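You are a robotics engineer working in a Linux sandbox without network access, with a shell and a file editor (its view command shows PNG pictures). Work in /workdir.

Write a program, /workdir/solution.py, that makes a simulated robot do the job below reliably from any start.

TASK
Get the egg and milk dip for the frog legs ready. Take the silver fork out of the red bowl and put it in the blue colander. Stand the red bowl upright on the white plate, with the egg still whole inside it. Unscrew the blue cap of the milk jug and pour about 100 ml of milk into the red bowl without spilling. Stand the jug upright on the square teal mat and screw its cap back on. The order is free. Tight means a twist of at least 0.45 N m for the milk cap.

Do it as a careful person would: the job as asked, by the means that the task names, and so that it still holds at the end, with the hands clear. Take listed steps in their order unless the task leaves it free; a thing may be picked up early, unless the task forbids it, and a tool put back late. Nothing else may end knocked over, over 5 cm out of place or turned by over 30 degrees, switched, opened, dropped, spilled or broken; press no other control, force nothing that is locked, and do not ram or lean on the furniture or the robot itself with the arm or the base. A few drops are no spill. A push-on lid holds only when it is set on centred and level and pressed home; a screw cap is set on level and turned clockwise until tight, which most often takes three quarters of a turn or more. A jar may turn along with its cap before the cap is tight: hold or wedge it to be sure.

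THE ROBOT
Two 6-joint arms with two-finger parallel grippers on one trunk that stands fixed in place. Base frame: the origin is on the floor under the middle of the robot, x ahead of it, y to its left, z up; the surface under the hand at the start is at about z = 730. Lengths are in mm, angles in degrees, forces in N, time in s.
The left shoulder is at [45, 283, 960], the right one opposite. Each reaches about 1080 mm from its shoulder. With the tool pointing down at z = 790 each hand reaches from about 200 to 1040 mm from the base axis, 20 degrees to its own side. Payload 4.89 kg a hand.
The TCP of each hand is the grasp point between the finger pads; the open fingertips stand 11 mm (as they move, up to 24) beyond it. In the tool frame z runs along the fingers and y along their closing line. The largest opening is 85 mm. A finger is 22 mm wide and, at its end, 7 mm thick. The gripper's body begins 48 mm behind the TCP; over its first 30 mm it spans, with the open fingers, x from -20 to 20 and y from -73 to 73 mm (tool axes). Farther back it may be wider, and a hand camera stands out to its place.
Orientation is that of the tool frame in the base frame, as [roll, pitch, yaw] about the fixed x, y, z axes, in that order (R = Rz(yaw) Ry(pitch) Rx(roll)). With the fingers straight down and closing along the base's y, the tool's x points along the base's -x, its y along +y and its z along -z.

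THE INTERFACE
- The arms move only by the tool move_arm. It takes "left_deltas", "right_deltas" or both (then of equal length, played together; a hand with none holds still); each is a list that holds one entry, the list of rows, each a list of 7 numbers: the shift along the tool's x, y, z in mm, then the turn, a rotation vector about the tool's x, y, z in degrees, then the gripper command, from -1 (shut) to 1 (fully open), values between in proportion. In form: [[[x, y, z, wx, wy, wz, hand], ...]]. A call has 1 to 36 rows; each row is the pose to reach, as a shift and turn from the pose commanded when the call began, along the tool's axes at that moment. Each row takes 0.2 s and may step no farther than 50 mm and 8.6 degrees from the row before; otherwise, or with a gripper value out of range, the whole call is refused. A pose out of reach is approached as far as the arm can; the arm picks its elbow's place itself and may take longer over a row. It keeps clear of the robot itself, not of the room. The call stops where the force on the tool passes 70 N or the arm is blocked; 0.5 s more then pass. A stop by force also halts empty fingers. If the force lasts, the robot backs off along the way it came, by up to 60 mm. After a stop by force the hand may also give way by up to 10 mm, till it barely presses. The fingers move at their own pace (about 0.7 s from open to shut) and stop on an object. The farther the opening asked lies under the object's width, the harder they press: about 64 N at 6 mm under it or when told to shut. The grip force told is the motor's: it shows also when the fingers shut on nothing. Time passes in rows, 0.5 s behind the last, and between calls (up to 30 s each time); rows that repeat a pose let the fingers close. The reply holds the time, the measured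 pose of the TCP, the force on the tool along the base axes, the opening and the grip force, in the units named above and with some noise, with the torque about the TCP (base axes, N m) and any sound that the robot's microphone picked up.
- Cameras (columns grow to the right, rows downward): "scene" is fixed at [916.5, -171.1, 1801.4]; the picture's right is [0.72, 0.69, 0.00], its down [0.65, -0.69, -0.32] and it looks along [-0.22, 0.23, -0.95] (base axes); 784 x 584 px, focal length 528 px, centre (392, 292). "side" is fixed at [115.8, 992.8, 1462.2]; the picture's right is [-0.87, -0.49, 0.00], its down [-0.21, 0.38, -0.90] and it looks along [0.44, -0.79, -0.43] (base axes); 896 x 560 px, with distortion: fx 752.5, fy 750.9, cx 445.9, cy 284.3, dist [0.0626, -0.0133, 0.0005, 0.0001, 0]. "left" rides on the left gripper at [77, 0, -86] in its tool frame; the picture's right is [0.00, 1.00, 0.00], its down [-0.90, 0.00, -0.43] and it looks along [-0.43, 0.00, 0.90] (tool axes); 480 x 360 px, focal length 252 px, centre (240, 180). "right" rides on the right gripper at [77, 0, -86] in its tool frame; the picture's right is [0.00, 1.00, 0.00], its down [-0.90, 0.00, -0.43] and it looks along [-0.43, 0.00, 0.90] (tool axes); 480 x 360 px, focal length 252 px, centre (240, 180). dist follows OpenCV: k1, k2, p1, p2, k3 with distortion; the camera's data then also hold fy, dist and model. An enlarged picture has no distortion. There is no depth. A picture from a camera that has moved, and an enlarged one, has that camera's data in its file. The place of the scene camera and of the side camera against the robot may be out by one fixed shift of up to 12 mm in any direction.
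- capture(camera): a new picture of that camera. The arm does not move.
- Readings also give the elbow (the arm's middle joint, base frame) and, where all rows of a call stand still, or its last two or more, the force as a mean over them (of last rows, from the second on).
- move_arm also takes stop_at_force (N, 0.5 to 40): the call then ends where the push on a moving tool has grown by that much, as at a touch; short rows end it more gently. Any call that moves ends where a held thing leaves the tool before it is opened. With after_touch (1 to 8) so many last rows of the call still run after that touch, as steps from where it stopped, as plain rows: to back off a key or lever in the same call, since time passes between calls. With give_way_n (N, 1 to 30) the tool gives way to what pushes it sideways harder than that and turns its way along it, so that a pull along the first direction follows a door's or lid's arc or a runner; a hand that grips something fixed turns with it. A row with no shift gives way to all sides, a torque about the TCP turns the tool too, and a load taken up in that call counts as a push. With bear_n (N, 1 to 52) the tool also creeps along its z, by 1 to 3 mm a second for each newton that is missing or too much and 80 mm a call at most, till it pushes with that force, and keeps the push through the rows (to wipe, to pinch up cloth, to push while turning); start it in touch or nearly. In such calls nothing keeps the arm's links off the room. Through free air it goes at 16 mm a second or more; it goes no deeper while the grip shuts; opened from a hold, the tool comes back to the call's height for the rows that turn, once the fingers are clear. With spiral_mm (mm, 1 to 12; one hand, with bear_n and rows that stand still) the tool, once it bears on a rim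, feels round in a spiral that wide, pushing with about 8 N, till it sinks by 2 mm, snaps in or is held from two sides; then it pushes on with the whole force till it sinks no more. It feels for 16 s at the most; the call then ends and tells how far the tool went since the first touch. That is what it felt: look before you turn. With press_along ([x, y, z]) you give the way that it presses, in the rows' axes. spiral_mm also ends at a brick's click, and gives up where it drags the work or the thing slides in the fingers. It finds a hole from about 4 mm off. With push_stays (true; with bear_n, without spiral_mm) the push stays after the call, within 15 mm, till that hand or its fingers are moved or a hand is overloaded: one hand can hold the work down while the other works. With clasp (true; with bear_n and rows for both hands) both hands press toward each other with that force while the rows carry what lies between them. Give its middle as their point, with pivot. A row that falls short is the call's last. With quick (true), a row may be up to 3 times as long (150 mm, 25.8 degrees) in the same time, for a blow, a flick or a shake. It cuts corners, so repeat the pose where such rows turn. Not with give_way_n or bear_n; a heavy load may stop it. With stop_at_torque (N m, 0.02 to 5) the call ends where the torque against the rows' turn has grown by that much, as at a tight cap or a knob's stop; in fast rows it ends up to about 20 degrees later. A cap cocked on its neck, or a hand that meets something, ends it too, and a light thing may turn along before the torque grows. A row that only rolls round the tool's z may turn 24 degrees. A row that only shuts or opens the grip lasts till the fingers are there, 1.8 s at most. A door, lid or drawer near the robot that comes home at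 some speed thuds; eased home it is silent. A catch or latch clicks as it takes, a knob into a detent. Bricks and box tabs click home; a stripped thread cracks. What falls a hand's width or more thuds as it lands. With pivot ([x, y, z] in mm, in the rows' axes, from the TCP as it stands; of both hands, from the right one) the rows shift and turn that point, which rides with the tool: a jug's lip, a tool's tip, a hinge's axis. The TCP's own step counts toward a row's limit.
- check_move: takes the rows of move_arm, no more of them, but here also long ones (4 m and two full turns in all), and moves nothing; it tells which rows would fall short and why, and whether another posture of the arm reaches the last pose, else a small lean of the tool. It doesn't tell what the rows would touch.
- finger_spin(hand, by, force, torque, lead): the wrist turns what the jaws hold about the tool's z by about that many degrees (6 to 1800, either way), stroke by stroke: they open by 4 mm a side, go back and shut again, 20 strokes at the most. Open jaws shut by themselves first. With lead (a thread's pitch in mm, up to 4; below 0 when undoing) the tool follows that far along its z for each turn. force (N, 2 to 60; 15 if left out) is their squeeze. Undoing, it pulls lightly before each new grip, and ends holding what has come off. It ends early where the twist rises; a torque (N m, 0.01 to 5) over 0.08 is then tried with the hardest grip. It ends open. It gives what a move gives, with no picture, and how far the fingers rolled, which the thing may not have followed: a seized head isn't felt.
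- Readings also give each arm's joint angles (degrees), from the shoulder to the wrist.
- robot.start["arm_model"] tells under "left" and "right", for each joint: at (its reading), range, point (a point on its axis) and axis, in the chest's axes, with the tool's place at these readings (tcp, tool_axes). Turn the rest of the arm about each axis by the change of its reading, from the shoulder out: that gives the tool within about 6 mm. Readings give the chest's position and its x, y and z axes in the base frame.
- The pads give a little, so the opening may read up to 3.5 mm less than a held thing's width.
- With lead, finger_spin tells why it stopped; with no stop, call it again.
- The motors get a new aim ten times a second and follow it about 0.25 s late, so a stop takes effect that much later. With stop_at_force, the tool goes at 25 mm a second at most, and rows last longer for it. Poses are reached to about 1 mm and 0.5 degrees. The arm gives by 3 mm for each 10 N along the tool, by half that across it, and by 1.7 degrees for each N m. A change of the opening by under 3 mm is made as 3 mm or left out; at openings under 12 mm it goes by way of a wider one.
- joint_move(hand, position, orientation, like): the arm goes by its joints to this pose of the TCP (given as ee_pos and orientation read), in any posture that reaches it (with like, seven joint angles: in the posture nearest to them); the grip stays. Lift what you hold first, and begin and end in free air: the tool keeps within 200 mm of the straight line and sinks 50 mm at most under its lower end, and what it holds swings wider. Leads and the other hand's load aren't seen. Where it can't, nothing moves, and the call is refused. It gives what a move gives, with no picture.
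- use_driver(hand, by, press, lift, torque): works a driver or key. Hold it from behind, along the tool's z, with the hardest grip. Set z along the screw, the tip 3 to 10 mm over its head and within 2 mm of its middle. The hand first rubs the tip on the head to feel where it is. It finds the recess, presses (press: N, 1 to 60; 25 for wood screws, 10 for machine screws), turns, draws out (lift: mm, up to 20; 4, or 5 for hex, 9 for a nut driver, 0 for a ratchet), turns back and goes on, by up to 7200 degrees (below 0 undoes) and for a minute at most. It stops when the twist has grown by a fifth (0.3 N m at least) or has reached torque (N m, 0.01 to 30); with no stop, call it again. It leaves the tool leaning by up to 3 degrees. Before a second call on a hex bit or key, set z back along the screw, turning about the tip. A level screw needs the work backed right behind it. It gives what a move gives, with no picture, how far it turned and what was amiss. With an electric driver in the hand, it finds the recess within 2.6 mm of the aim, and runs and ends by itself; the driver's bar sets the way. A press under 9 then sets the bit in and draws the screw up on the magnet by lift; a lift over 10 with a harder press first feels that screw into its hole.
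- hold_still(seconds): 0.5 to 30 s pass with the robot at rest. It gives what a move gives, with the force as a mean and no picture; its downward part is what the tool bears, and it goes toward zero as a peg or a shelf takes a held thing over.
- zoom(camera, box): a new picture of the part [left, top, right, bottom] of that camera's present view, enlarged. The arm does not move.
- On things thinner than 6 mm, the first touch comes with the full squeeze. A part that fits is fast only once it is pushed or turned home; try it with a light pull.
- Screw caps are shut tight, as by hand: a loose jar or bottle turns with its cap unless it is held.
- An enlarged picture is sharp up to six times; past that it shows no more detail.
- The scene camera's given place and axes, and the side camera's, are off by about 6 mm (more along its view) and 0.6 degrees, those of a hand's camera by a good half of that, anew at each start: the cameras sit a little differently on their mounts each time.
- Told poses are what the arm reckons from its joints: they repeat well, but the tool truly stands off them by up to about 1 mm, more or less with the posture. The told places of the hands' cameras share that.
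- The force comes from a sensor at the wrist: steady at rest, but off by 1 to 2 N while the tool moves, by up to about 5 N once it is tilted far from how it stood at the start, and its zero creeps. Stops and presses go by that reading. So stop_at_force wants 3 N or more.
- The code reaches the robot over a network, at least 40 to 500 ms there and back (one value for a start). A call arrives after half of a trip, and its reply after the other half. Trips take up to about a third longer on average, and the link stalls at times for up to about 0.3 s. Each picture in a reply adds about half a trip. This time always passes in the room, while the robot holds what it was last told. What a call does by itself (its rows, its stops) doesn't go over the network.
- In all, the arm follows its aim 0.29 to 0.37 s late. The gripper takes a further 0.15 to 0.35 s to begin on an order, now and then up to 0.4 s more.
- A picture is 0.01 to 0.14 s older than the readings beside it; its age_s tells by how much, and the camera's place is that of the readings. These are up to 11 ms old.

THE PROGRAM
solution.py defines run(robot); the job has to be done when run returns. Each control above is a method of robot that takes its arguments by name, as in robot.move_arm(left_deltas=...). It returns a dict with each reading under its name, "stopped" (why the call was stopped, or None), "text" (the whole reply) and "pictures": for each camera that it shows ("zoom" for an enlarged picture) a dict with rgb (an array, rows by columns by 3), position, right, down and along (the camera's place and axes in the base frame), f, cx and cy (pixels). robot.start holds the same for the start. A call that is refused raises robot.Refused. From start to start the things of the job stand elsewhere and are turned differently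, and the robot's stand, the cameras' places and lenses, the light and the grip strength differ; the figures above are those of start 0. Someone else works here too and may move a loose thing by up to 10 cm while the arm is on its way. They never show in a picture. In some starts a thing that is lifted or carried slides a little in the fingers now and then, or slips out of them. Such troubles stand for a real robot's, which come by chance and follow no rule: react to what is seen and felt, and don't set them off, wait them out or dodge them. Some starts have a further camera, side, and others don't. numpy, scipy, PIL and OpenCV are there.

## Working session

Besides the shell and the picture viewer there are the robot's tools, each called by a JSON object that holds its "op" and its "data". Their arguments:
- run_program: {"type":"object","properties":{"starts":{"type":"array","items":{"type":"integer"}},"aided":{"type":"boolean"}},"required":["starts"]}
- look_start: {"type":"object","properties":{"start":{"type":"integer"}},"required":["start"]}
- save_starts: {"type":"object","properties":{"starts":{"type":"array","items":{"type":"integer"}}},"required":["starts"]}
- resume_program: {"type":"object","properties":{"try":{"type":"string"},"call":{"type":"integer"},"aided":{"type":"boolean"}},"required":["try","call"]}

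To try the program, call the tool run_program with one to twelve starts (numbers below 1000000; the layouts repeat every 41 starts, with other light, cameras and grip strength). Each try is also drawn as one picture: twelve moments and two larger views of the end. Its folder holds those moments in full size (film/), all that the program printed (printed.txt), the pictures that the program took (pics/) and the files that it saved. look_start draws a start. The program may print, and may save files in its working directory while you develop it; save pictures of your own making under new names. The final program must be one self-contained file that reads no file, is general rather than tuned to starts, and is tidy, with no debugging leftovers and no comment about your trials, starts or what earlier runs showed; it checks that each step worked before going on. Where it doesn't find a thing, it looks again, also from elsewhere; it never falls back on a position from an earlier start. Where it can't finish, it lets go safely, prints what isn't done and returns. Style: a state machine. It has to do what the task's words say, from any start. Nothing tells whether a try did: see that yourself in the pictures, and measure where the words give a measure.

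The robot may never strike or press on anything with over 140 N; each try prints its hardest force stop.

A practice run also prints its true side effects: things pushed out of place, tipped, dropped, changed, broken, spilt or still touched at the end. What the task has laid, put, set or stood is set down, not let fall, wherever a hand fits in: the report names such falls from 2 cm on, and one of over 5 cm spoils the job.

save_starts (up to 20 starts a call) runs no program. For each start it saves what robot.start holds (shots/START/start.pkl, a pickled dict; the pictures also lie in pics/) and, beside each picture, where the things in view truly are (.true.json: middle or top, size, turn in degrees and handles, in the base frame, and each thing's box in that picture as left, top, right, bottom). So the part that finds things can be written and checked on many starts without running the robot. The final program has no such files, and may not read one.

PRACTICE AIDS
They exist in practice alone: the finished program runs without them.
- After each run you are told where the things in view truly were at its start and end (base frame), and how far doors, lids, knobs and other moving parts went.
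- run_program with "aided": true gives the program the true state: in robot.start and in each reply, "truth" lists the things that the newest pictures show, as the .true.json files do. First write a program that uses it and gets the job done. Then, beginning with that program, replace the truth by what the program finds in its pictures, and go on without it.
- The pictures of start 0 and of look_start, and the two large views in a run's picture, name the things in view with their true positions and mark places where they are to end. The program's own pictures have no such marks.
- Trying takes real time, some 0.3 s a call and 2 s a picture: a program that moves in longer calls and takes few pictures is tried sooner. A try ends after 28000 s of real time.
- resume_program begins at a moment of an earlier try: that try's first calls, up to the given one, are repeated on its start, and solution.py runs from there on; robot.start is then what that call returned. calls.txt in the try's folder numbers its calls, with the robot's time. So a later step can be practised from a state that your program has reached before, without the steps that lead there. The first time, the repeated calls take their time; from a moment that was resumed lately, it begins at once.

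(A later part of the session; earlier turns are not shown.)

```bash
cd /workdir/dev; cat src/10_head.py src/20_view.py src/30_shapes.py
```

```text
"""Egg and milk dip: bowl onto the plate, fork into the colander, milk into the bowl.

A state machine for the two-armed robot. Lengths are in mm and angles in degrees.
Things are found by fitting their known shapes to the pictures; the milk is
measured by its level on the bowl's wall.
"""
import math
from collections import Counter
from contextlib import suppress
from dataclasses import dataclass
from enum import Enum, auto
from itertools import product

import cv2
import numpy as np
from scipy.optimize import least_squares
from scipy.spatial.transform import Rotation

TABLE = 730.0
WORKTOP = ((150, -750), (1200, 750))
UP = np.array([0.0, 0.0, 1.0])


# ---------------------------------------------------------------- geometry

def unit(v):
    v = np.asarray(v, float)
    return v / np.linalg.norm(v, axis=-1, keepdims=True)


def heading(degrees):
    """Level unit vector (or vectors) at that bearing."""
    a = np.radians(degrees)
    return np.stack([np.cos(a), np.sin(a), np.zeros_like(a)], -1)


def bearing(v):
    return math.degrees(math.atan2(v[1], v[0]))


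def wrap(degrees):
    return (degrees + 180.0) % 360.0 - 180.0


def swings(step, most):
    """0, then ever wider angles to either side."""
    return np.array(sorted(np.arange(-most, most + step / 2, step), key=abs))


def combinations(*ranges):
    """Every combination of these values, as one flat array for each range."""
    return [grid.ravel() for grid in np.meshgrid(*ranges)]


def apart(a, b):
    """Distance of two points as seen from above."""
    return math.hypot(a[0] - b[0], a[1] - b[1])


def at_height(p, z):
    return np.array([p[0], p[1], z], float)


def turn(axis, degrees):
    return Rotation.from_rotvec(unit(axis) * math.radians(degrees)).as_matrix()


def tool(yaw, pitch=90.0, roll=0.0):
    """Tool axes: fingers along the bearing yaw, pitch below level; at roll 0 the camera is underneath."""
    return turn(UP, yaw) @ turn([0, 1, 0], pitch - 90) @ np.diag([-1.0, 1, -1]) @ turn(UP, roll)


@dataclass
class Pose:
    p: np.ndarray
    R: np.ndarray

    def __matmul__(self, other):
        if isinstance(other, Pose):
            return Pose(self.p + self.R @ other.p, self.R @ other.R)
        return self.p + np.asarray(other, float) @ self.R.T

    @property
    def yaw(self):
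        return bearing(self.R[:, 0])

    def inverse(self):
        return Pose(-self.R.T @ self.p, self.R.T)

    def moved(self, shift):
        return Pose(self.p + shift, self.R)

    def back(self, distance):
        return self.moved(-distance * self.R[:, 2])

    def toward(self, other, t):
        w = Rotation.from_matrix(self.R.T @ other.R).as_rotvec()
        return Pose(self.p + t * (other.p - self.p), self.R @ Rotation.from_rotvec(t * w).as_matrix())

    def gap(self, other):
        """Distance and angle to another pose."""
        return np.linalg.norm(other.p - self.p), math.degrees(Rotation.from_matrix(self.R.T @ other.R).magnitude())


SAME = Pose(np.zeros(3), np.eye(3))


def slanted(point, yaw, tilt=0.0):
    """A pose whose x points along that bearing and rises by tilt."""
    return Pose(point, turn(UP, yaw) @ turn([0, 1, 0], -tilt))


# ---------------------------------------------------------------- pictures

class View:
    """A picture with its camera."""

    def __init__(self, picture):
        self.rgb = np.asarray(picture["rgb"], np.float32)
        self.height, self.width = self.rgb.shape[:2]
        self.f = float(picture["f"])
        self.centre = np.array([picture["cx"], picture["cy"]], float) - 0.5
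        u, _, vt = np.linalg.svd(np.column_stack([picture["right"], picture["down"], picture["along"]]))
        self.pose = Pose(np.array(picture["position"], float), u @ vt)
        self.maps = {}

    def project(self, points):
        local = (np.asarray(points, float) - self.pose.p) @ self.pose.R
        return self.centre + self.f * local[..., :2] / np.maximum(local[..., 2:], 1.0)

    def on_plane(self, pixels, z):
        """Where the rays through these pixels meet the level plane at height z."""
        xy = (np.asarray(pixels, float) - self.centre) / self.f
        rays = np.concatenate([xy, np.ones_like(xy[..., :1])], -1) @ self.pose.R.T
        return self.pose.p + rays * (z - self.pose.p[2]) / np.minimum(rays[..., 2:], -1e-6)

    def scale(self, point):
        """Pixels per mm at that point."""
        return self.f / max((point - self.pose.p) @ self.pose.R[:, 2], 1.0)

    def shows(self, pixels, margin=0):
        return ((pixels >= margin) & (pixels <= np.array([self.width, self.height]) - 1 - margin)).all(-1)

    def map(self, colour):
        """How much each pixel has of that colour."""
        if colour not in self.maps:
            self.maps[colour] = colour(cv2.GaussianBlur(self.rgb, (0, 0), 0.8)).astype(np.float32)
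        return self.maps[colour]

    def sample(self, colour, pixels):
        flat = np.clip(pixels, -9, 9999).astype(np.float32).reshape(-1, pixels.shape[-2], 2)
        values = cv2.remap(self.map(colour), flat, None, cv2.INTER_LINEAR, borderMode=cv2.BORDER_REPLICATE)
        return values.reshape(pixels.shape[:-1] + values.shape[2:])

    def from_above(self, colour, grid):
        """That colour's map at a grid of points in the room, and where the picture covers the grid."""
        pixels = self.project(grid).astype(np.float32)
        return cv2.remap(self.map(colour), pixels, None, cv2.INTER_LINEAR), self.shows(pixels)


def shares(rgb):
    return np.moveaxis(rgb / (rgb.sum(-1, keepdims=True) + 25), -1, 0)


def red(rgb):
    excess = rgb[..., 0] - rgb[..., 1:].max(-1)
    return np.clip(np.minimum((excess / (rgb.sum(-1) + 25) - 0.1) / 0.22, excess / 100), 0, 1)


def blue(rgb):
    r, _, b = shares(rgb)
    return np.clip((b - r - 0.02) / 0.22, 0, 1)


def deep_blue(rgb):
    _, g, b = shares(rgb)
    return np.clip((b - g - 0.06) / 0.3, 0, 1)


def teal(rgb):
    r, g, b = shares(rgb)
    return np.clip((g - np.maximum(r, b - 0.06) - 0.01) / 0.12, 0, 1)


def white(rgb):
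    r, _, b = shares(rgb)
    least = rgb.min(-1)
    return np.clip((least / max(np.percentile(least, 99), 1) - 0.4) / 0.5, 0, 1) * np.clip((0.1 + r - b) / 0.04, 0, 1)


def dark(rgb):
    grey = cv2.morphologyEx(rgb.mean(-1), cv2.MORPH_OPEN, np.ones((5, 5)))
    return np.clip(2.4 - 2.7 * grey / max(np.percentile(grey, 95), 1), 0, 1)


def gaudy(rgb):
    return np.clip((np.ptp(shares(rgb), axis=0) - 0.08) / 0.1, 0, 1)


def milky(rgb):
    return np.clip(rgb[..., 1] / (rgb[..., 0] + 10), 0, 1)


def tinted_like(sample):
    """The colour that is about as bluish as that sample, and not much darker."""
    def colour(rgb):
        (r, _, b), (sample_r, _, sample_b) = shares(rgb), shares(sample)
        tint = np.clip(2.3 - np.abs(b - r - (sample_b - sample_r) - 0.025) / 0.035, 0, 1)
        return tint * np.clip((rgb.min(-1) / max(sample.min(), 1) - 0.4) / 0.2, 0, 1)
    return colour


def plain(rgb):
    return rgb / 255


def level_grid(low, high, z, step):
    x, y = np.meshgrid(np.arange(low[0], high[0], step), np.arange(low[1], high[1], step), indexing="ij")
    return np.stack([x, y, np.full_like(x, z)], -1)


# ---------------------------------------------------------------- finding things by their outline

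def rounded(angles, squareness):
    """Radius of a rounded unit square at these angles; at squareness 2 it is a circle."""
    return np.linalg.norm(heading(angles), ord=squareness, axis=-1) ** -1.0


def sections(profile, squareness=2, count=240):
    """Closed level curves through a profile of (radius, height)."""
    angles = np.linspace(0, 360, count, endpoint=False)
    curve = heading(angles) * rounded(angles, squareness)[:, None]
    marks = np.arange(0, len(profile) - 0.9, 0.25)
    radii, heights = (np.interp(marks, range(len(profile)), values) for values in zip(*profile))
    return [r * curve + z * UP for r, z in zip(radii, heights)]


class Shape:
    """An upright thing as level cross-sections round its foot; the first one is what shows best from above."""

    def __init__(self, name, colour, curves, squareness=2):
        self.name, self.colour, self.squareness = name, colour, squareness
        self.points = np.concatenate(curves)
        self.sides = unit(np.concatenate([np.roll(c, -1, axis=0) - np.roll(c, 1, axis=0) for c in curves]))
        self.radius, _, self.top = self.points[0]

    def outline(self, view, place):
        """Points of the outline in this view, relative to the foot, and their outward normals in the picture."""
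        foot, R = place.p, place.R
        spokes = view.project(foot + self.points @ R.T)
        spokes -= spokes.mean(0)
        sector = np.floor(np.arctan2(spokes[:, 1], spokes[:, 0]) * 45 / math.pi)
        order = np.lexsort((np.linalg.norm(spokes, axis=1), sector))
        outermost = order[np.append(np.diff(sector[order]) > 0, True)]
        points, sides = self.points[outermost] @ R.T, self.sides[outermost] @ R.T
        tangents = unit(view.project(foot + points + 0.1 * sides) - view.project(foot + points) + 1e-9)
        normals = tangents[:, ::-1] * [1, -1]
        return points, normals * np.sign(np.sum(normals * spokes[outermost], 1))[:, None]


def jug_curves():
    """The jug with its handle along x: a rounded square with one corner cut away behind the handle's bar."""
    profile = [(19, 248), (19, 227), (28.5, 212), (43, 199), (47, 175), (48.5, 140), (48.5, 120), (48.5, 8), (42, 0)]
    curves = [curve @ turn(UP, 45).T for curve in sections(profile, 4, 120)]
    for curve in curves:
        curve[:, 0] = np.minimum(curve[:, 0], np.interp(curve[0, 2], (134, 152), (62, 21)))
    return curves + [point + sections([(BAR_RADIUS, 0)], count=24)[0] for point in BAR]


BAR_RADIUS = 7.7
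BAR = np.array([[np.interp(h, (135, 155, 190, 200, 208, 215), (48, 51, 50, 46, 40, 28)), 0, h]
                for h in range(140, 216, 3)])
BOWL = Shape("red bowl", red, sections([(68.5, 76), (68, 66), (66.3, 63), (62, 12.5), (52, 6)]))
COLANDER = Shape("blue colander", blue, sections([(117, 100), (118.5, 92), (107, 87), (95, 41), (79, 23), (61, 5)]))
PLATE = Shape("white plate", white, sections([(99.6, 24)]))
MAT = Shape("teal mat", teal, sections([(62.5, 3)], 24), 24)
FORK = Shape("silver fork", plain,
             [np.array([[12.0, 8, 0], [-70, 5, 0], [-155, 11, 0], [-155, -11, 0], [-70, -5, 0], [12, -8, 0]])])
JUG = Shape("milk jug", white, jug_curves(), 4)
CAP = Shape("jug's cap", deep_blue, sections([(21.5, 250.5), (21.5, 236)]))
LOOSE_CAP = Shape("fallen cap", deep_blue, sections([(21.5, 14.5), (21.5, 0)]))
MOUTH = Shape("jug's mouth", dark, sections([(16.0, 248)]))


@dataclass
class Sighting:
    place: Pose
    score: float

    @property
    def foot(self):
        return self.place.p


def surest(sightings):
    return max(sightings, key=lambda seen: seen.score, default=Sighting(SAME, 0.0))


def edges(view, colour, pixels, normals, reach):
    """Along each normal, within reach: where the colour falls (or the plain picture changes) most, and by how much."""
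    step = max(0.4, reach / 24)
    offsets = np.arange(-reach - 4 * step, reach + 4.5 * step, step)
    profile = view.sample(colour, pixels[:, None] + normals[:, None] * offsets[:, None])
    fall = profile[:, :-6] - profile[:, 6:]
    if colour is plain:
        fall = 1.5 * np.linalg.norm(fall, axis=-1)
    peak = 1 + np.argmax(fall[:, 1:-1] * (1 - 0.3 * (offsets[4:-4] / reach) ** 2), axis=1)
    a, b, c = (fall[np.arange(len(pixels)), peak + k] for k in (-1, 0, 1))
    fine = np.clip((c - a) / np.maximum(2 * (2 * b - a - c), 1e-6), -1, 1)
    return offsets[peak + 3] + fine * step, np.maximum(b, 0) * view.shows(pixels, 2)


def fit(view, shape, place, reach=12.0, leaning=False):
    """Pulls the shape's outline onto the edges in the picture, from up to reach mm away; it may be let lean."""
    foot, R = place.p, place.R
    axes = math.radians(1) * np.diag([leaning, leaning, shape.squareness > 2])
    for share, colour in ((1.0, shape.colour), (0.6, shape.colour), (0.3, shape.colour), (0.15, plain), (0.1, plain)):
        points, normals = shape.outline(view, Pose(foot, R))
        pixels = view.project(foot + points)
        span = max(2.5, reach * share * view.scale(foot + points[0]))
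        offset, strength = edges(view, colour, pixels, normals, span)
        ways = [*np.eye(3), *(np.cross(axis, points) for axis in axes)]
        slopes = np.column_stack([np.sum((view.project(foot + points + way) - pixels) * normals, 1) for way in ways])
        step = np.zeros(6)
        for _ in range(5):
            weight = np.minimum(strength, 0.4) / (1 + ((offset - slopes @ step) / (0.3 * span)) ** 2)
            step = np.linalg.solve(slopes.T @ (slopes * weight[:, None]) + np.diag([0.02, 0.02, 0.02, 1, 1, 0.02]),
                                   slopes.T @ (offset * weight))
        foot = foot + np.clip(step[:3], -3 * reach, 3 * reach)
        R = Rotation.from_rotvec(step[3:], degrees=True).as_matrix() @ R
    near = np.abs(offset - slopes @ step) < max(1.0, 0.02 * shape.radius * view.scale(foot))
    inside = view.sample(shape.colour, pixels - normals * max(2.0, 3.0 * view.scale(foot)))
    return Sighting(Pose(foot, R), float(np.mean(near * np.minimum(strength / 0.15, 1) * np.minimum(inside / 0.4, 1))))


def grounded(view, shape, seen, heights):
    """The sighting slid along its line of sight into that range of heights; it is void if its size belies that."""
    top = seen.foot + shape.top * UP
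    slid = view.on_plane(view.project(top), np.clip(seen.foot[2], min(heights), max(heights)) + shape.top)
    leeway = 0.05 + 0.7 / (shape.radius * view.scale(top))
    sized = np.linalg.norm(slid - top) < leeway * np.linalg.norm(top - view.pose.p)
    return Sighting(seen.place.moved(slid - top), seen.score * sized)


def find(view, shape, heights, near=None, within=170.0):
    """The best match of the shape with its foot at or between these heights, round near or over the whole table."""
    step = shape.radius / 14
    reach = within + shape.radius
    low, high = WORKTOP if near is None else (near[:2] - reach, near[:2] + reach)
    x, y = np.mgrid[-24:25, -24:25] * step
    peaks = []
    for z in heights:
        grid = level_grid(low, high, z + shape.top, step)
        colour, seen = view.from_above(shape.colour, grid)
        for yaw in (np.arange(0.0, 90.0, 15.0) if shape.squareness > 2 else [0.0]):
            size = np.hypot(x, y) / shape.radius / rounded(np.degrees(np.arctan2(y, x)) - yaw, shape.squareness)
            inner, outer = (size > 0.72) & (size < 0.98), (size > 1.02) & (size < 1.2)
            ring = inner / inner.sum() - outer / outer.sum()
            match = cv2.filter2D(colour * seen, -1, ring, borderType=cv2.BORDER_CONSTANT)
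            tips = np.argwhere((match == cv2.dilate(match, np.ones((15, 15)))) & (match > 0.12))
            peaks += [(match[i, j], slanted(grid[i, j] - shape.top * UP, yaw)) for i, j in tips]
    peaks.sort(key=lambda peak: -peak[0])
    return surest(grounded(view, shape, fit(view, shape, place, max(0.2 * shape.radius, 6)), heights)
                  for _, place in peaks[:6])


def calibrate(views, points, z):
    """From where one point at height z seemed to be in several views: the camera's mount, the point and the misfit."""
    seemed = np.array([view.pose.inverse() @ point for view, point in zip(views, points)])

    def mount(values):
        return Pose(values[:3], Rotation.from_rotvec(values[3:6], degrees=True).as_matrix())

    def misfit(values):
        seen = np.array([(view.pose @ mount(values)).inverse() @ at_height(values[6:], z) for view in views])
        return np.column_stack([(seen / seen[:, 2:] * seemed[:, 2:] - seemed)[:, :2], (seen - seemed)[:, 2] / 3])

    start = np.append(np.zeros(6), np.mean(points, axis=0)[:2])
    spread = np.array([3.0, 3.0, 5.0, 0.35, 0.35, 0.35])
    values = least_squares(lambda v: np.append(misfit(v) / 0.5, v[:6] / spread), start).x
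    return mount(values), at_height(values[6:], z), np.abs(misfit(values)).max()
```

```bash
cd /workdir/dev; cat src/40_parts.py src/50_arm.py
```

```text
# ---------------------------------------------------------------- the jug's handle, the fork, the egg and the milk

FORK_TILT = 34.0
HANDLE = np.array([50.0, 0.0, 182.0])


def jug_match(view, jug):
    """How well the picture's edges match the outline of the jug in that pose and the two sides of its handle's bar."""
    scale = view.scale(jug @ (180 * UP))

    def edged(points, normals, full):
        offset, strength = edges(view, plain, view.project(points), normals, 3 * scale)
        return np.minimum(strength / full, 1) / (1 + (offset / scale / 2) ** 2)

    bar = jug @ BAR
    across = BAR_RADIUS * unit(np.cross(np.gradient(bar, axis=0), bar - view.pose.p))
    normals = unit(view.project(bar + across) - view.project(bar))
    sides = np.minimum(edged(bar + across, normals, 0.08), edged(bar - across, normals, 0.08))
    points, normals = JUG.outline(view, jug)
    return edged(jug.p + points, normals, 0.25).mean() + 0.5 * sides.mean()


def handle_bearing(view, foot):
    """Which way the standing jug's handle points; None if that is unclear."""
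    yaws = np.arange(-180.0, 180.0, 2.0)
    scores = np.array([jug_match(view, slanted(foot, yaw)) for yaw in yaws])
    best = yaws[np.argmax(scores)]
    return best if scores.max() > 0.08 + scores[np.abs(wrap(yaws - best)) > 25].max() else None


def jug_in_fingers(view, jug):
    """A sighting of the jug that hangs by its handle, seen from the side, in case it has swung or slid down."""
    body = jug @ np.column_stack(combinations((-20, 0, 20), (-20, 0, 20), range(10, 110, 10)))
    colour = tinted_like(255 * np.median(view.sample(plain, view.project(body)), axis=0))
    margins = np.array([2.0, 5.0, 8.0])[:, None, None] * view.scale(jug @ HANDLE)

    def sighting(change):
        swing, out, slide = change
        place = jug @ slanted(HANDLE, 0.0, swing) @ SAME.moved([out, 0.0, -slide] - HANDLE)
        points, normals = JUG.outline(view, place)
        pixels = view.project(place.p + points)
        inside, outside = (view.sample(colour, pixels + side * margins * normals).mean(0) for side in (-1, 1))
        contrast = np.average(inside - outside, weights=np.linalg.norm(np.gradient(pixels, axis=0), axis=1))
        doubt = min(np.abs(change) @ [0.002, 0.008, 0.003], 0.1)
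        return Sighting(place, (contrast + jug_match(view, place) / 2 - doubt) / 1.5)

    changes = product(swings(3, 24), range(-8, 17, 8), range(-12, 67, 6))
    rough = max(changes, key=lambda change: sighting(change).score)
    return surest(sighting(np.add(rough, fine)) for fine in product(swings(1, 2), swings(2, 4), swings(2, 4)))


def bowl_in_fingers(view, bowl):
    """A sighting of the bowl that hangs by its rim, in case it has slid down in the fingers and sags."""
    return surest(fit(view, BOWL, bowl.moved(-slide * UP), 15.0, leaning=True) for slide in (0, 15, 30))


def cap_in_fingers(view, cap):
    """A sighting of the cap that is held from above, in case it has slid up between the fingers."""
    return surest(fit(view, CAP, cap.moved(slide * UP), 15.0) for slide in (0, 15, 30))


def cap_on_neck(view, jug):
    """Whether the cap lies on the standing jug, level or not."""
    return view.sample(deep_blue, view.project(jug + sections([(10.0, CAP.top)])[0])).mean() > 0.15


def fork_along(view, colour, points, bearings, tilt):
    """Of the lines through these points, the one where the fork's handle stands out and hides that colour; or None."""
    outward = heading(bearings) * math.cos(math.radians(tilt)) + UP * math.sin(math.radians(tilt))
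    marks = np.linspace(-45, 20, 22)
    middle = points[:, None] + outward[:, None] * marks[:, None]
    half = np.interp(marks, (-45, 20), (5.0, 7.0))[:, None] * heading(bearings + 90)[:, None]
    a, b, c, d = (view.sample(plain, view.project(middle + share * half)) for share in (-1.5, -0.5, 0.5, 1.5))
    left, across, right = (np.linalg.norm(step, axis=-1) for step in (a - b, b - c, c - d))
    contrast = np.clip((np.minimum(left, right) - across) / 0.1, 0, 1)
    scores = np.mean(contrast * (1 - view.sample(colour, view.project(middle))), axis=1)
    if scores.max() < 0.3:
        return None
    best = (scores > 0.85 * scores.max()) & (np.linalg.norm(points - points[np.argmax(scores)], axis=1) < 10)
    return slanted(points[best].mean(0), bearing(outward[best].mean(0)), tilt)


def fork_in_bowl(view, bowl):
    """The fork's pose where it leans on the bowl's rim, with x toward the end of its handle; or None."""
    rim, skew = combinations(np.arange(0.0, 360.0, 1.0), np.arange(-40.0, 41.0, 2.5))
    return fork_along(view, red, bowl + 67 * heading(rim) + 79 * UP, rim + skew, FORK_TILT)


def fork_in_colander(view, colander):
    """The pose of the fork's handle where it lies in the colander; or None."""
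    out, rim, skew = combinations((40.0, 55.0), np.arange(0.0, 360.0, 2.0), np.arange(-45.0, 46.0, 3.0))
    return fork_along(view, blue, colander + out[:, None] * heading(rim) + 30 * UP, rim + skew, 0.0)


def fork_fallen(before, view):
    """The middle of a bar of the fork's size that shows now and didn't before, with x along it; or None."""
    grid = level_grid(*WORKTOP, TABLE + 30, 3.0)
    change = np.linalg.norm(view.from_above(plain, grid)[0] - before.from_above(plain, grid)[0], axis=-1)
    offsets = level_grid((-90, -90), (91, 91), 0.0, 3.0)
    matches = []
    for yaw in np.arange(0.0, 180.0, 4.0):
        along, across = np.abs(offsets @ heading(yaw)), np.abs(offsets @ heading(yaw + 90))
        bar, flanks = (along < 85) & (across < 5), (along < 85) & (np.abs(across - 22) < 7)
        match = cv2.filter2D(np.minimum(change / 0.15, 1), -1, bar / bar.sum() - 1.3 * flanks / flanks.sum())
        matches.append((match.max(), slanted(grid[np.unravel_index(np.argmax(match), match.shape)], yaw)))
    score, middle = max(matches, key=lambda entry: entry[0])
    return middle if score > 0.25 else None


def fork_near(view, middle):
    """The middle of the lying fork as a close view shows it, given about where it is; or None."""
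    out, aside, skew = combinations((-50.0, 50.0), np.arange(-40.0, 40.0), np.arange(-12.0, 13.0, 2.0))
    points = middle @ np.column_stack([out, aside, 0 * out])
    handle = fork_along(view, gaudy, points, middle.yaw + skew + 180 * (out < 0), 0.0)
    return None if handle is None else handle @ SAME.moved([-50.0, 0.0, 0.0])


def egg_in_bowl(view, bowl):
    """Where the egg lies in the bowl, seen from above before there is milk; or None."""
    grid = level_grid(bowl - 62, bowl + 62, bowl[2] + 27, 2.0)
    pale = (view.from_above(milky, grid)[0] > 0.55) & (np.linalg.norm(grid[..., :2] - bowl[:2], axis=-1) < 60)
    depth = 2.0 * cv2.distanceTransform(pale.astype(np.uint8), cv2.DIST_L2, 3)
    return grid[np.unravel_index(np.argmax(depth), depth.shape)] if depth.max() > 14 else None


def milk_level(view, bowl):
    """How high over the bowl's foot the milk stands on the far wall; 0 where there is no pool."""
    far = heading(bearing(bowl - view.pose.p) + np.arange(-56.0, 57.0, 2.0))[:, None]
    heights = np.arange(45.0, -4.0, -0.2)
    wall = np.interp(heights, (5, 76), (53.5, 64.5))[:, None] * far + heights[:, None] * UP
    pale = view.sample(milky, view.project(bowl + wall))
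    rise = pale[:, 10:] - pale[:, :-10]
    pooled = np.minimum.accumulate(cv2.blur(pale, (15, 1))[:, ::-1], axis=1)[:, ::-1][:, 10:] > 0.4
    at = np.argmax(rise * pooled, axis=1)
    levels = np.where((rise * pooled).max(1) > 0.2, heights[at + 5], 0.0)
    return float(np.percentile(levels, 40))


# ---------------------------------------------------------------- the arms

CAMERA = Pose(np.array([77.0, 0.0, -86.0]), turn([0, 1, 0], -25.46) @ turn(UP, 90))
JOINT_RANGE = np.array([(-170, 170), (-95, 112), (12, 164), (-66, 273), (15, 165), (-175, 175), (-90, 56)])
TRUNK = (np.zeros(3), 100.0, 2000.0)
BASE = (np.array([-3000.0, 0.0, 0.0]), 3180.0, 830.0)
CRUISE = 1090.0
WIDE_OPEN = 85.0


class Trouble(Exception):
    """A step went wrong; looking again and retrying may mend it."""


class Blocked(Trouble):
    """An arm didn't get where it was sent; another pose may do."""


def posture(side, pose):
    """The arm's angles in that pose and its body as balls (x, y, z, radius); None out of reach.

    The angles are those of the six joints, then that by which the hand stands off the arm's plane.
    """
    x, y, z = pose.R.T
    shoulder, hand = np.array([60.0, 420.0 * side, 960.0]), pose.p - 242 * z
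    if apart(hand, shoulder) < 134:
        return None
    off = math.asin(134 / apart(hand, shoulder))
    swing = bearing(hand - shoulder) + side * math.degrees(off)
    ahead, inward = heading(swing), -side * heading(swing + 90)
    lean = math.atan2(-z @ ahead, -z[2])
    link = math.cos(lean) * ahead - math.sin(lean) * UP
    wrist = hand - 100 * link - 134 * inward
    out, high = (wrist - shoulder) @ ahead, wrist[2] - shoulder[2]
    cosine = (out ** 2 + high ** 2 - 425 ** 2 - 392 ** 2) / (2 * 425 * 392)
    if abs(cosine) > 1:
        return None
    bend = math.acos(cosine)
    lift = math.atan2(out, high) - math.atan2(392 * math.sin(bend), 425 + 392 * cosine)
    roll = -side * math.atan2(x @ np.cross(link, z), -x @ link)
    twist = math.acos(np.clip(z @ inward, -1, 1))
    joints = np.array([-side * swing, *np.degrees([lift, bend, lift + bend - lean, twist, roll, off])])
    elbow = shoulder + 425 * (math.sin(lift) * ahead + math.cos(lift) * UP)
    parts = [(shoulder + 138 * inward, elbow + 138 * inward, 60, 7),
             (elbow, wrist, 52, 8),
             (wrist, wrist + 190 * inward, 48, 5),
             (hand - 100 * link, hand + 20 * link, 48, 4),
             (hand - 20 * z, pose.p - 100 * z, 44, 5),
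             (pose.p - 60 * z - 45 * y, pose.p - 60 * z + 45 * y, 26, 3),
             (pose @ CAMERA.p, pose @ CAMERA.p - 15 * z, 28, 2),
             (pose.p - 20 * z, pose.p, 22, 2)]
    return joints, np.concatenate([np.column_stack([np.linspace(a, b, n), np.full(n, r)]) for a, b, r, n in parts])


def between(balls, others):
    """The narrowest gap between two sets of balls."""
    return np.min(np.linalg.norm(balls[:, None, :3] - others[:, :3], axis=2) - balls[:, 3:] - others[:, 3])


def beside(balls, foot, radius, height):
    """The narrowest gap between the balls and an upright cylinder."""
    gaps = np.array([np.linalg.norm(balls[:, :2] - foot[:2], axis=1) - radius, balls[:, 2] - foot[2] - height])
    return np.min(np.linalg.norm(np.maximum(gaps, 0), axis=0) + np.minimum(gaps.max(0), 0) - balls[:, 3])


def aimed(target, yaw, pitch, distance):
    """The tool pose from which the camera sees the target clear of the fingers, along that bearing and pitch."""
    sight = tool(yaw, pitch)
    R = sight @ turn([0, 1, 0], 8.0)
    return Pose(target - distance * sight[:, 2] - R @ CAMERA.p, R)


def line(start, goal, spin=0.0, bulge=0.0):
    """The way between two poses as a function of 0..1; it may spin further about the tool's z, and bulge forward."""
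    def way(t):
        return start.toward(goal, t).moved([4 * bulge * t * (1 - t), 0, 0]) @ Pose(np.zeros(3), turn(UP, spin * t))
    return way


def through(poses):
    """The way through these poses, straight from each to the next."""
    def way(t):
        leg = min(int(t * (len(poses) - 1)), len(poses) - 2)
        return poses[leg].toward(poses[leg + 1], t * (len(poses) - 1) - leg)
    return way


def steps(way, count=13):
    return [way(t) for t in np.linspace(0, 1, count)]


class Link:
    """The robot's controls, keeping the newest readings."""

    def __init__(self, robot):
        self.robot = robot
        self.readings = dict(robot.start)

    def call(self, control, **arguments):
        try:
            reply = getattr(self.robot, control)(**arguments)
        except self.robot.Refused as refusal:
            raise Blocked(f"{control} was refused: {refusal}") from refusal
        self.readings.update(reply)
        return reply

    def wait(self, seconds):
        self.call("hold_still", seconds=seconds)


class Camera:
    """A camera; mount is its true place relative to the told one."""

    def __init__(self, link, name):
        self.link, self.name = link, name
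        self.mount = SAME
        self.whole = self.look()

    def placed(self, told):
        return told @ self.mount

    def view(self, picture):
        view = View(picture)
        view.pose = self.placed(view.pose)
        return view

    def look(self):
        return self.view(self.link.call("capture", camera=self.name)["pictures"][self.name])

    def zoom(self, point, radius):
        """An enlarged picture of what lies within radius of the point."""
        size = np.array([self.whole.width, self.whole.height])
        half = size / 2 * np.clip(2 * radius * self.whole.scale(point) / size[1], 1 / 6, 1)
        middle = np.clip(self.whole.project(point), half, size - half)
        box = np.round([*(middle - half), *(middle + half)]).astype(int).tolist()
        return self.view(self.link.call("zoom", camera=self.name, box=box)["pictures"]["zoom"])


class Arm(Camera):
    """An arm with its gripper and its camera; side is 1 on the left and -1 on the right."""

    def __init__(self, link, name, side):
        super().__init__(link, name)
        self.side = side
        self.opening = self.width
        self.load = None
        self.load_width = 0.0
        self.grasp = self.taken_from = SAME

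    @property
    def pose(self):
        readings = self.link.readings
        return Pose(np.array(readings[self.name + "_ee_pos"], float),
                    Rotation.from_euler("xyz", readings[self.name + "_orientation"], degrees=True).as_matrix())

    @property
    def width(self):
        return self.link.readings[self.name + "_grip_width"]

    @property
    def rest(self):
        return Pose(np.array([360.0, 520.0 * self.side, 1170.0]), tool(30.0 * self.side))

    def facing(self, point):
        """The bearing along which the arm reaches that point with a straight wrist."""
        out = point[:2] - [60.0, 420.0 * self.side]
        return bearing(out) + self.side * math.degrees(math.asin(134 / max(np.linalg.norm(out), 200)))

    def placed(self, told):
        return Pose(self.pose.p, told.R @ CAMERA.R.T) @ CAMERA @ self.mount

    def zoom(self, point, radius):
        self.whole.pose = self.pose @ CAMERA @ self.mount
        return super().zoom(point, radius)

    def play(self, poses, **options):
        """One call through these poses; tells why it stopped, if it did."""
        here = self.pose.inverse()
        moves = [here @ pose for pose in poses]
        hand = float(np.clip(2 * self.opening / WIDE_OPEN - 1, -1, 1))
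        rows = [[*move.p.tolist(), *Rotation.from_matrix(move.R).as_rotvec(degrees=True).tolist(), hand]
                for move in moves]
        stopped = self.link.call("move_arm", **{self.name + "_deltas": [rows]}, **options)["stopped"]
        if self.load is not None and not self.holds():
            raise Trouble(f"the {self.load.name} slipped out of the fingers")
        return stopped

    def follow(self, way, speed=200.0):
        """Moves along a way, easing in and out, at up to speed mm/s and a sixth as many degrees a second."""
        marks, poses = np.linspace(0, 1, 41), steps(way, 41)
        gaps = np.array([a.gap(b) for a, b in zip(poses, poses[1:])])
        effort = np.append(0, np.cumsum(np.maximum(gaps[:, 0], 6 * gaps[:, 1]) / (0.2 * speed) + 1e-9))
        calls = math.ceil(effort[-1] / 30)
        rows = math.ceil(effort[-1] / calls) + 3
        progress = np.cumsum(np.minimum(np.minimum(np.arange(rows) + 1, rows - np.arange(rows)), 4))
        for call in range(calls):
            shares = np.interp((call + progress / progress[-1]) / calls * effort[-1], effort, marks)
            stopped = self.play([way(share) for share in (*shares, shares[-1])])
            if stopped:
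                raise Blocked(f"the {self.name} arm was stopped: {stopped}")
        distance, angle = self.pose.gap(way(1.0))
        if distance > 8 or angle > 4:
            raise Blocked(f"the {self.name} arm fell short by {distance:.0f} mm and {angle:.0f} degrees")

    def go(self, goal, speed=200.0):
        self.follow(line(self.pose, goal), speed)

    def feel(self, goal, force, step=3.0):
        """Moves slowly toward the goal till something pushes back; tells how far short of it that was."""
        rows = int(np.clip(self.pose.gap(goal)[0] / step, 2, 36))
        stopped = self.play(steps(line(self.pose, goal), rows + 1)[1:], stop_at_force=force)
        return self.pose.gap(goal)[0] if stopped else 0.0

    def reach(self, goal, opening):
        """Brings the fingers, that far open, round what they are to take, gently over the last stretch."""
        self.opening = opening
        self.go(goal.back(55.0), 100.0)
        if self.feel(goal, 5.0, 4.0) > 4:
            raise Trouble("the fingers met something on their way in")

    def grip(self, opening):
        self.opening = opening
        self.play([self.pose] * 3)

    def take(self, shape, place, width):
        """Shuts on the thing at that place, which is to be that wide between the fingers."""
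        self.grip(0.0)
        if abs(self.width - width) > 2 + 0.1 * width:
            raise Trouble(f"the fingers shut to {self.width:.0f} mm and missed the {shape.name}")
        self.load, self.load_width = shape, self.width
        self.grasp, self.taken_from = self.pose.inverse() @ place, place

    def holds(self):
        return self.load is not None and self.width > 0.5 * self.load_width

    @property
    def place(self):
        """The load's pose."""
        return self.pose @ self.grasp

    def putting(self, place):
        """The tool pose that brings the load to that place."""
        return place @ self.grasp.inverse()

    def believe(self, seen):
        """Takes the load to sit in the fingers as it was seen, if the sighting is good; tells whether it is."""
        good = seen.score > 0.4
        if good:
            self.grasp = self.pose.inverse() @ seen.place
        return good

    def lower(self, place, force):
        """Sets the load down at that place by touch; tells how much higher than expected it came to rest."""
        self.go(self.putting(place.moved(28 * UP)), 80.0)
        if not self.feel(self.putting(place.moved(-30 * UP)), force, 2.0):
            raise Trouble(f"nothing is to be felt under the {self.load.name}")
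        return self.place.p[2] - place.p[2]

    def wriggle(self):
        """Feels round in a small spiral till the load sinks off the rim that it bears on."""
        self.play([self.pose] * 3, bear_n=6.0, spiral_mm=4.0)

    def spin(self, **options):
        """Turns what is between the jaws stroke by stroke; tells why that ended and how far the fingers rolled."""
        reply = self.link.call("finger_spin", hand=self.name, **options)
        self.opening = self.width
        return reply["stopped"] or "no stop", abs(reply["fingers rolled"])

    def let_go(self, opening):
        self.load = None
        self.grip(opening)

    def leave(self, opening, distance=75.0):
        """Lets go and draws straight back."""
        self.let_go(opening)
        self.go(self.pose.back(distance), 100.0)

    def balls(self, pose):
        """The arm with its load as balls, in that pose."""
        found = posture(self.side, pose)
        balls = found[1] if found else np.append(pose.p, 100.0)[None]
        if self.load is None:
            return balls
        points = (pose @ self.grasp) @ self.load.points[::len(self.load.points) // 150 + 1]
        return np.vstack([balls, np.column_stack([points, np.zeros(len(points))])])

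    def slack(self, poses):
        """The least that any joint has left to its limit on a way through these poses, in degrees."""
        postures = [posture(self.side, pose) for pose in poses]
        if any(found is None for found in postures):
            return -math.inf
        joints = np.array([found[0] for found in postures])
        if np.abs(np.diff(joints, axis=0)).max(initial=0) > 150:
            return -math.inf
        return np.minimum(joints - JOINT_RANGE[:, 0], JOINT_RANGE[:, 1] - joints).min()

    def route(self, goal, height=CRUISE):
        """Three ways that suit the joints and pass the trunk: up to that height, across, and down to the goal."""
        start, end = self.raised(self.pose, height), self.raised(goal, height)
        spins = (0.0,) if self.load in (BOWL, JUG) else (0.0, 360.0, -360.0)
        ways = [line(start, end, spin, bulge) for spin in spins for bulge in (0.0, 80.0, 160.0)]
        ways = [way for way in ways if self.slack(steps(way)) > 2] or ways[:1]
        clear = (way for way in ways if all(beside(self.balls(pose), *TRUNK) > -15 for pose in steps(way)))
        return line(self.pose, start), next(clear, ways[0]), line(end, goal)

    def travel(self, goal, speed=230.0, height=CRUISE):
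        if max(self.pose.gap(goal)) < 3:
            return
        if self.load is None:
            self.opening = WIDE_OPEN
        for way in self.route(goal, height):
            if max(way(0.0).gap(way(0.5))) > 0.5:
                self.follow(way, speed)

    def raised(self, pose, height):
        """The pose at about that height or above, drawn in toward the shoulder as far as the reach demands."""
        if pose.p[2] > height - 25:
            return pose
        high = Pose(at_height(pose.p, height), pose.R)
        inward = unit([60.0 - pose.p[0], 420.0 * self.side - pose.p[1], 0.0])
        nearer = (high.moved(distance * inward) for distance in range(0, 100, 10))
        return next((option for option in nearer if self.slack([option]) > 0), high)
```

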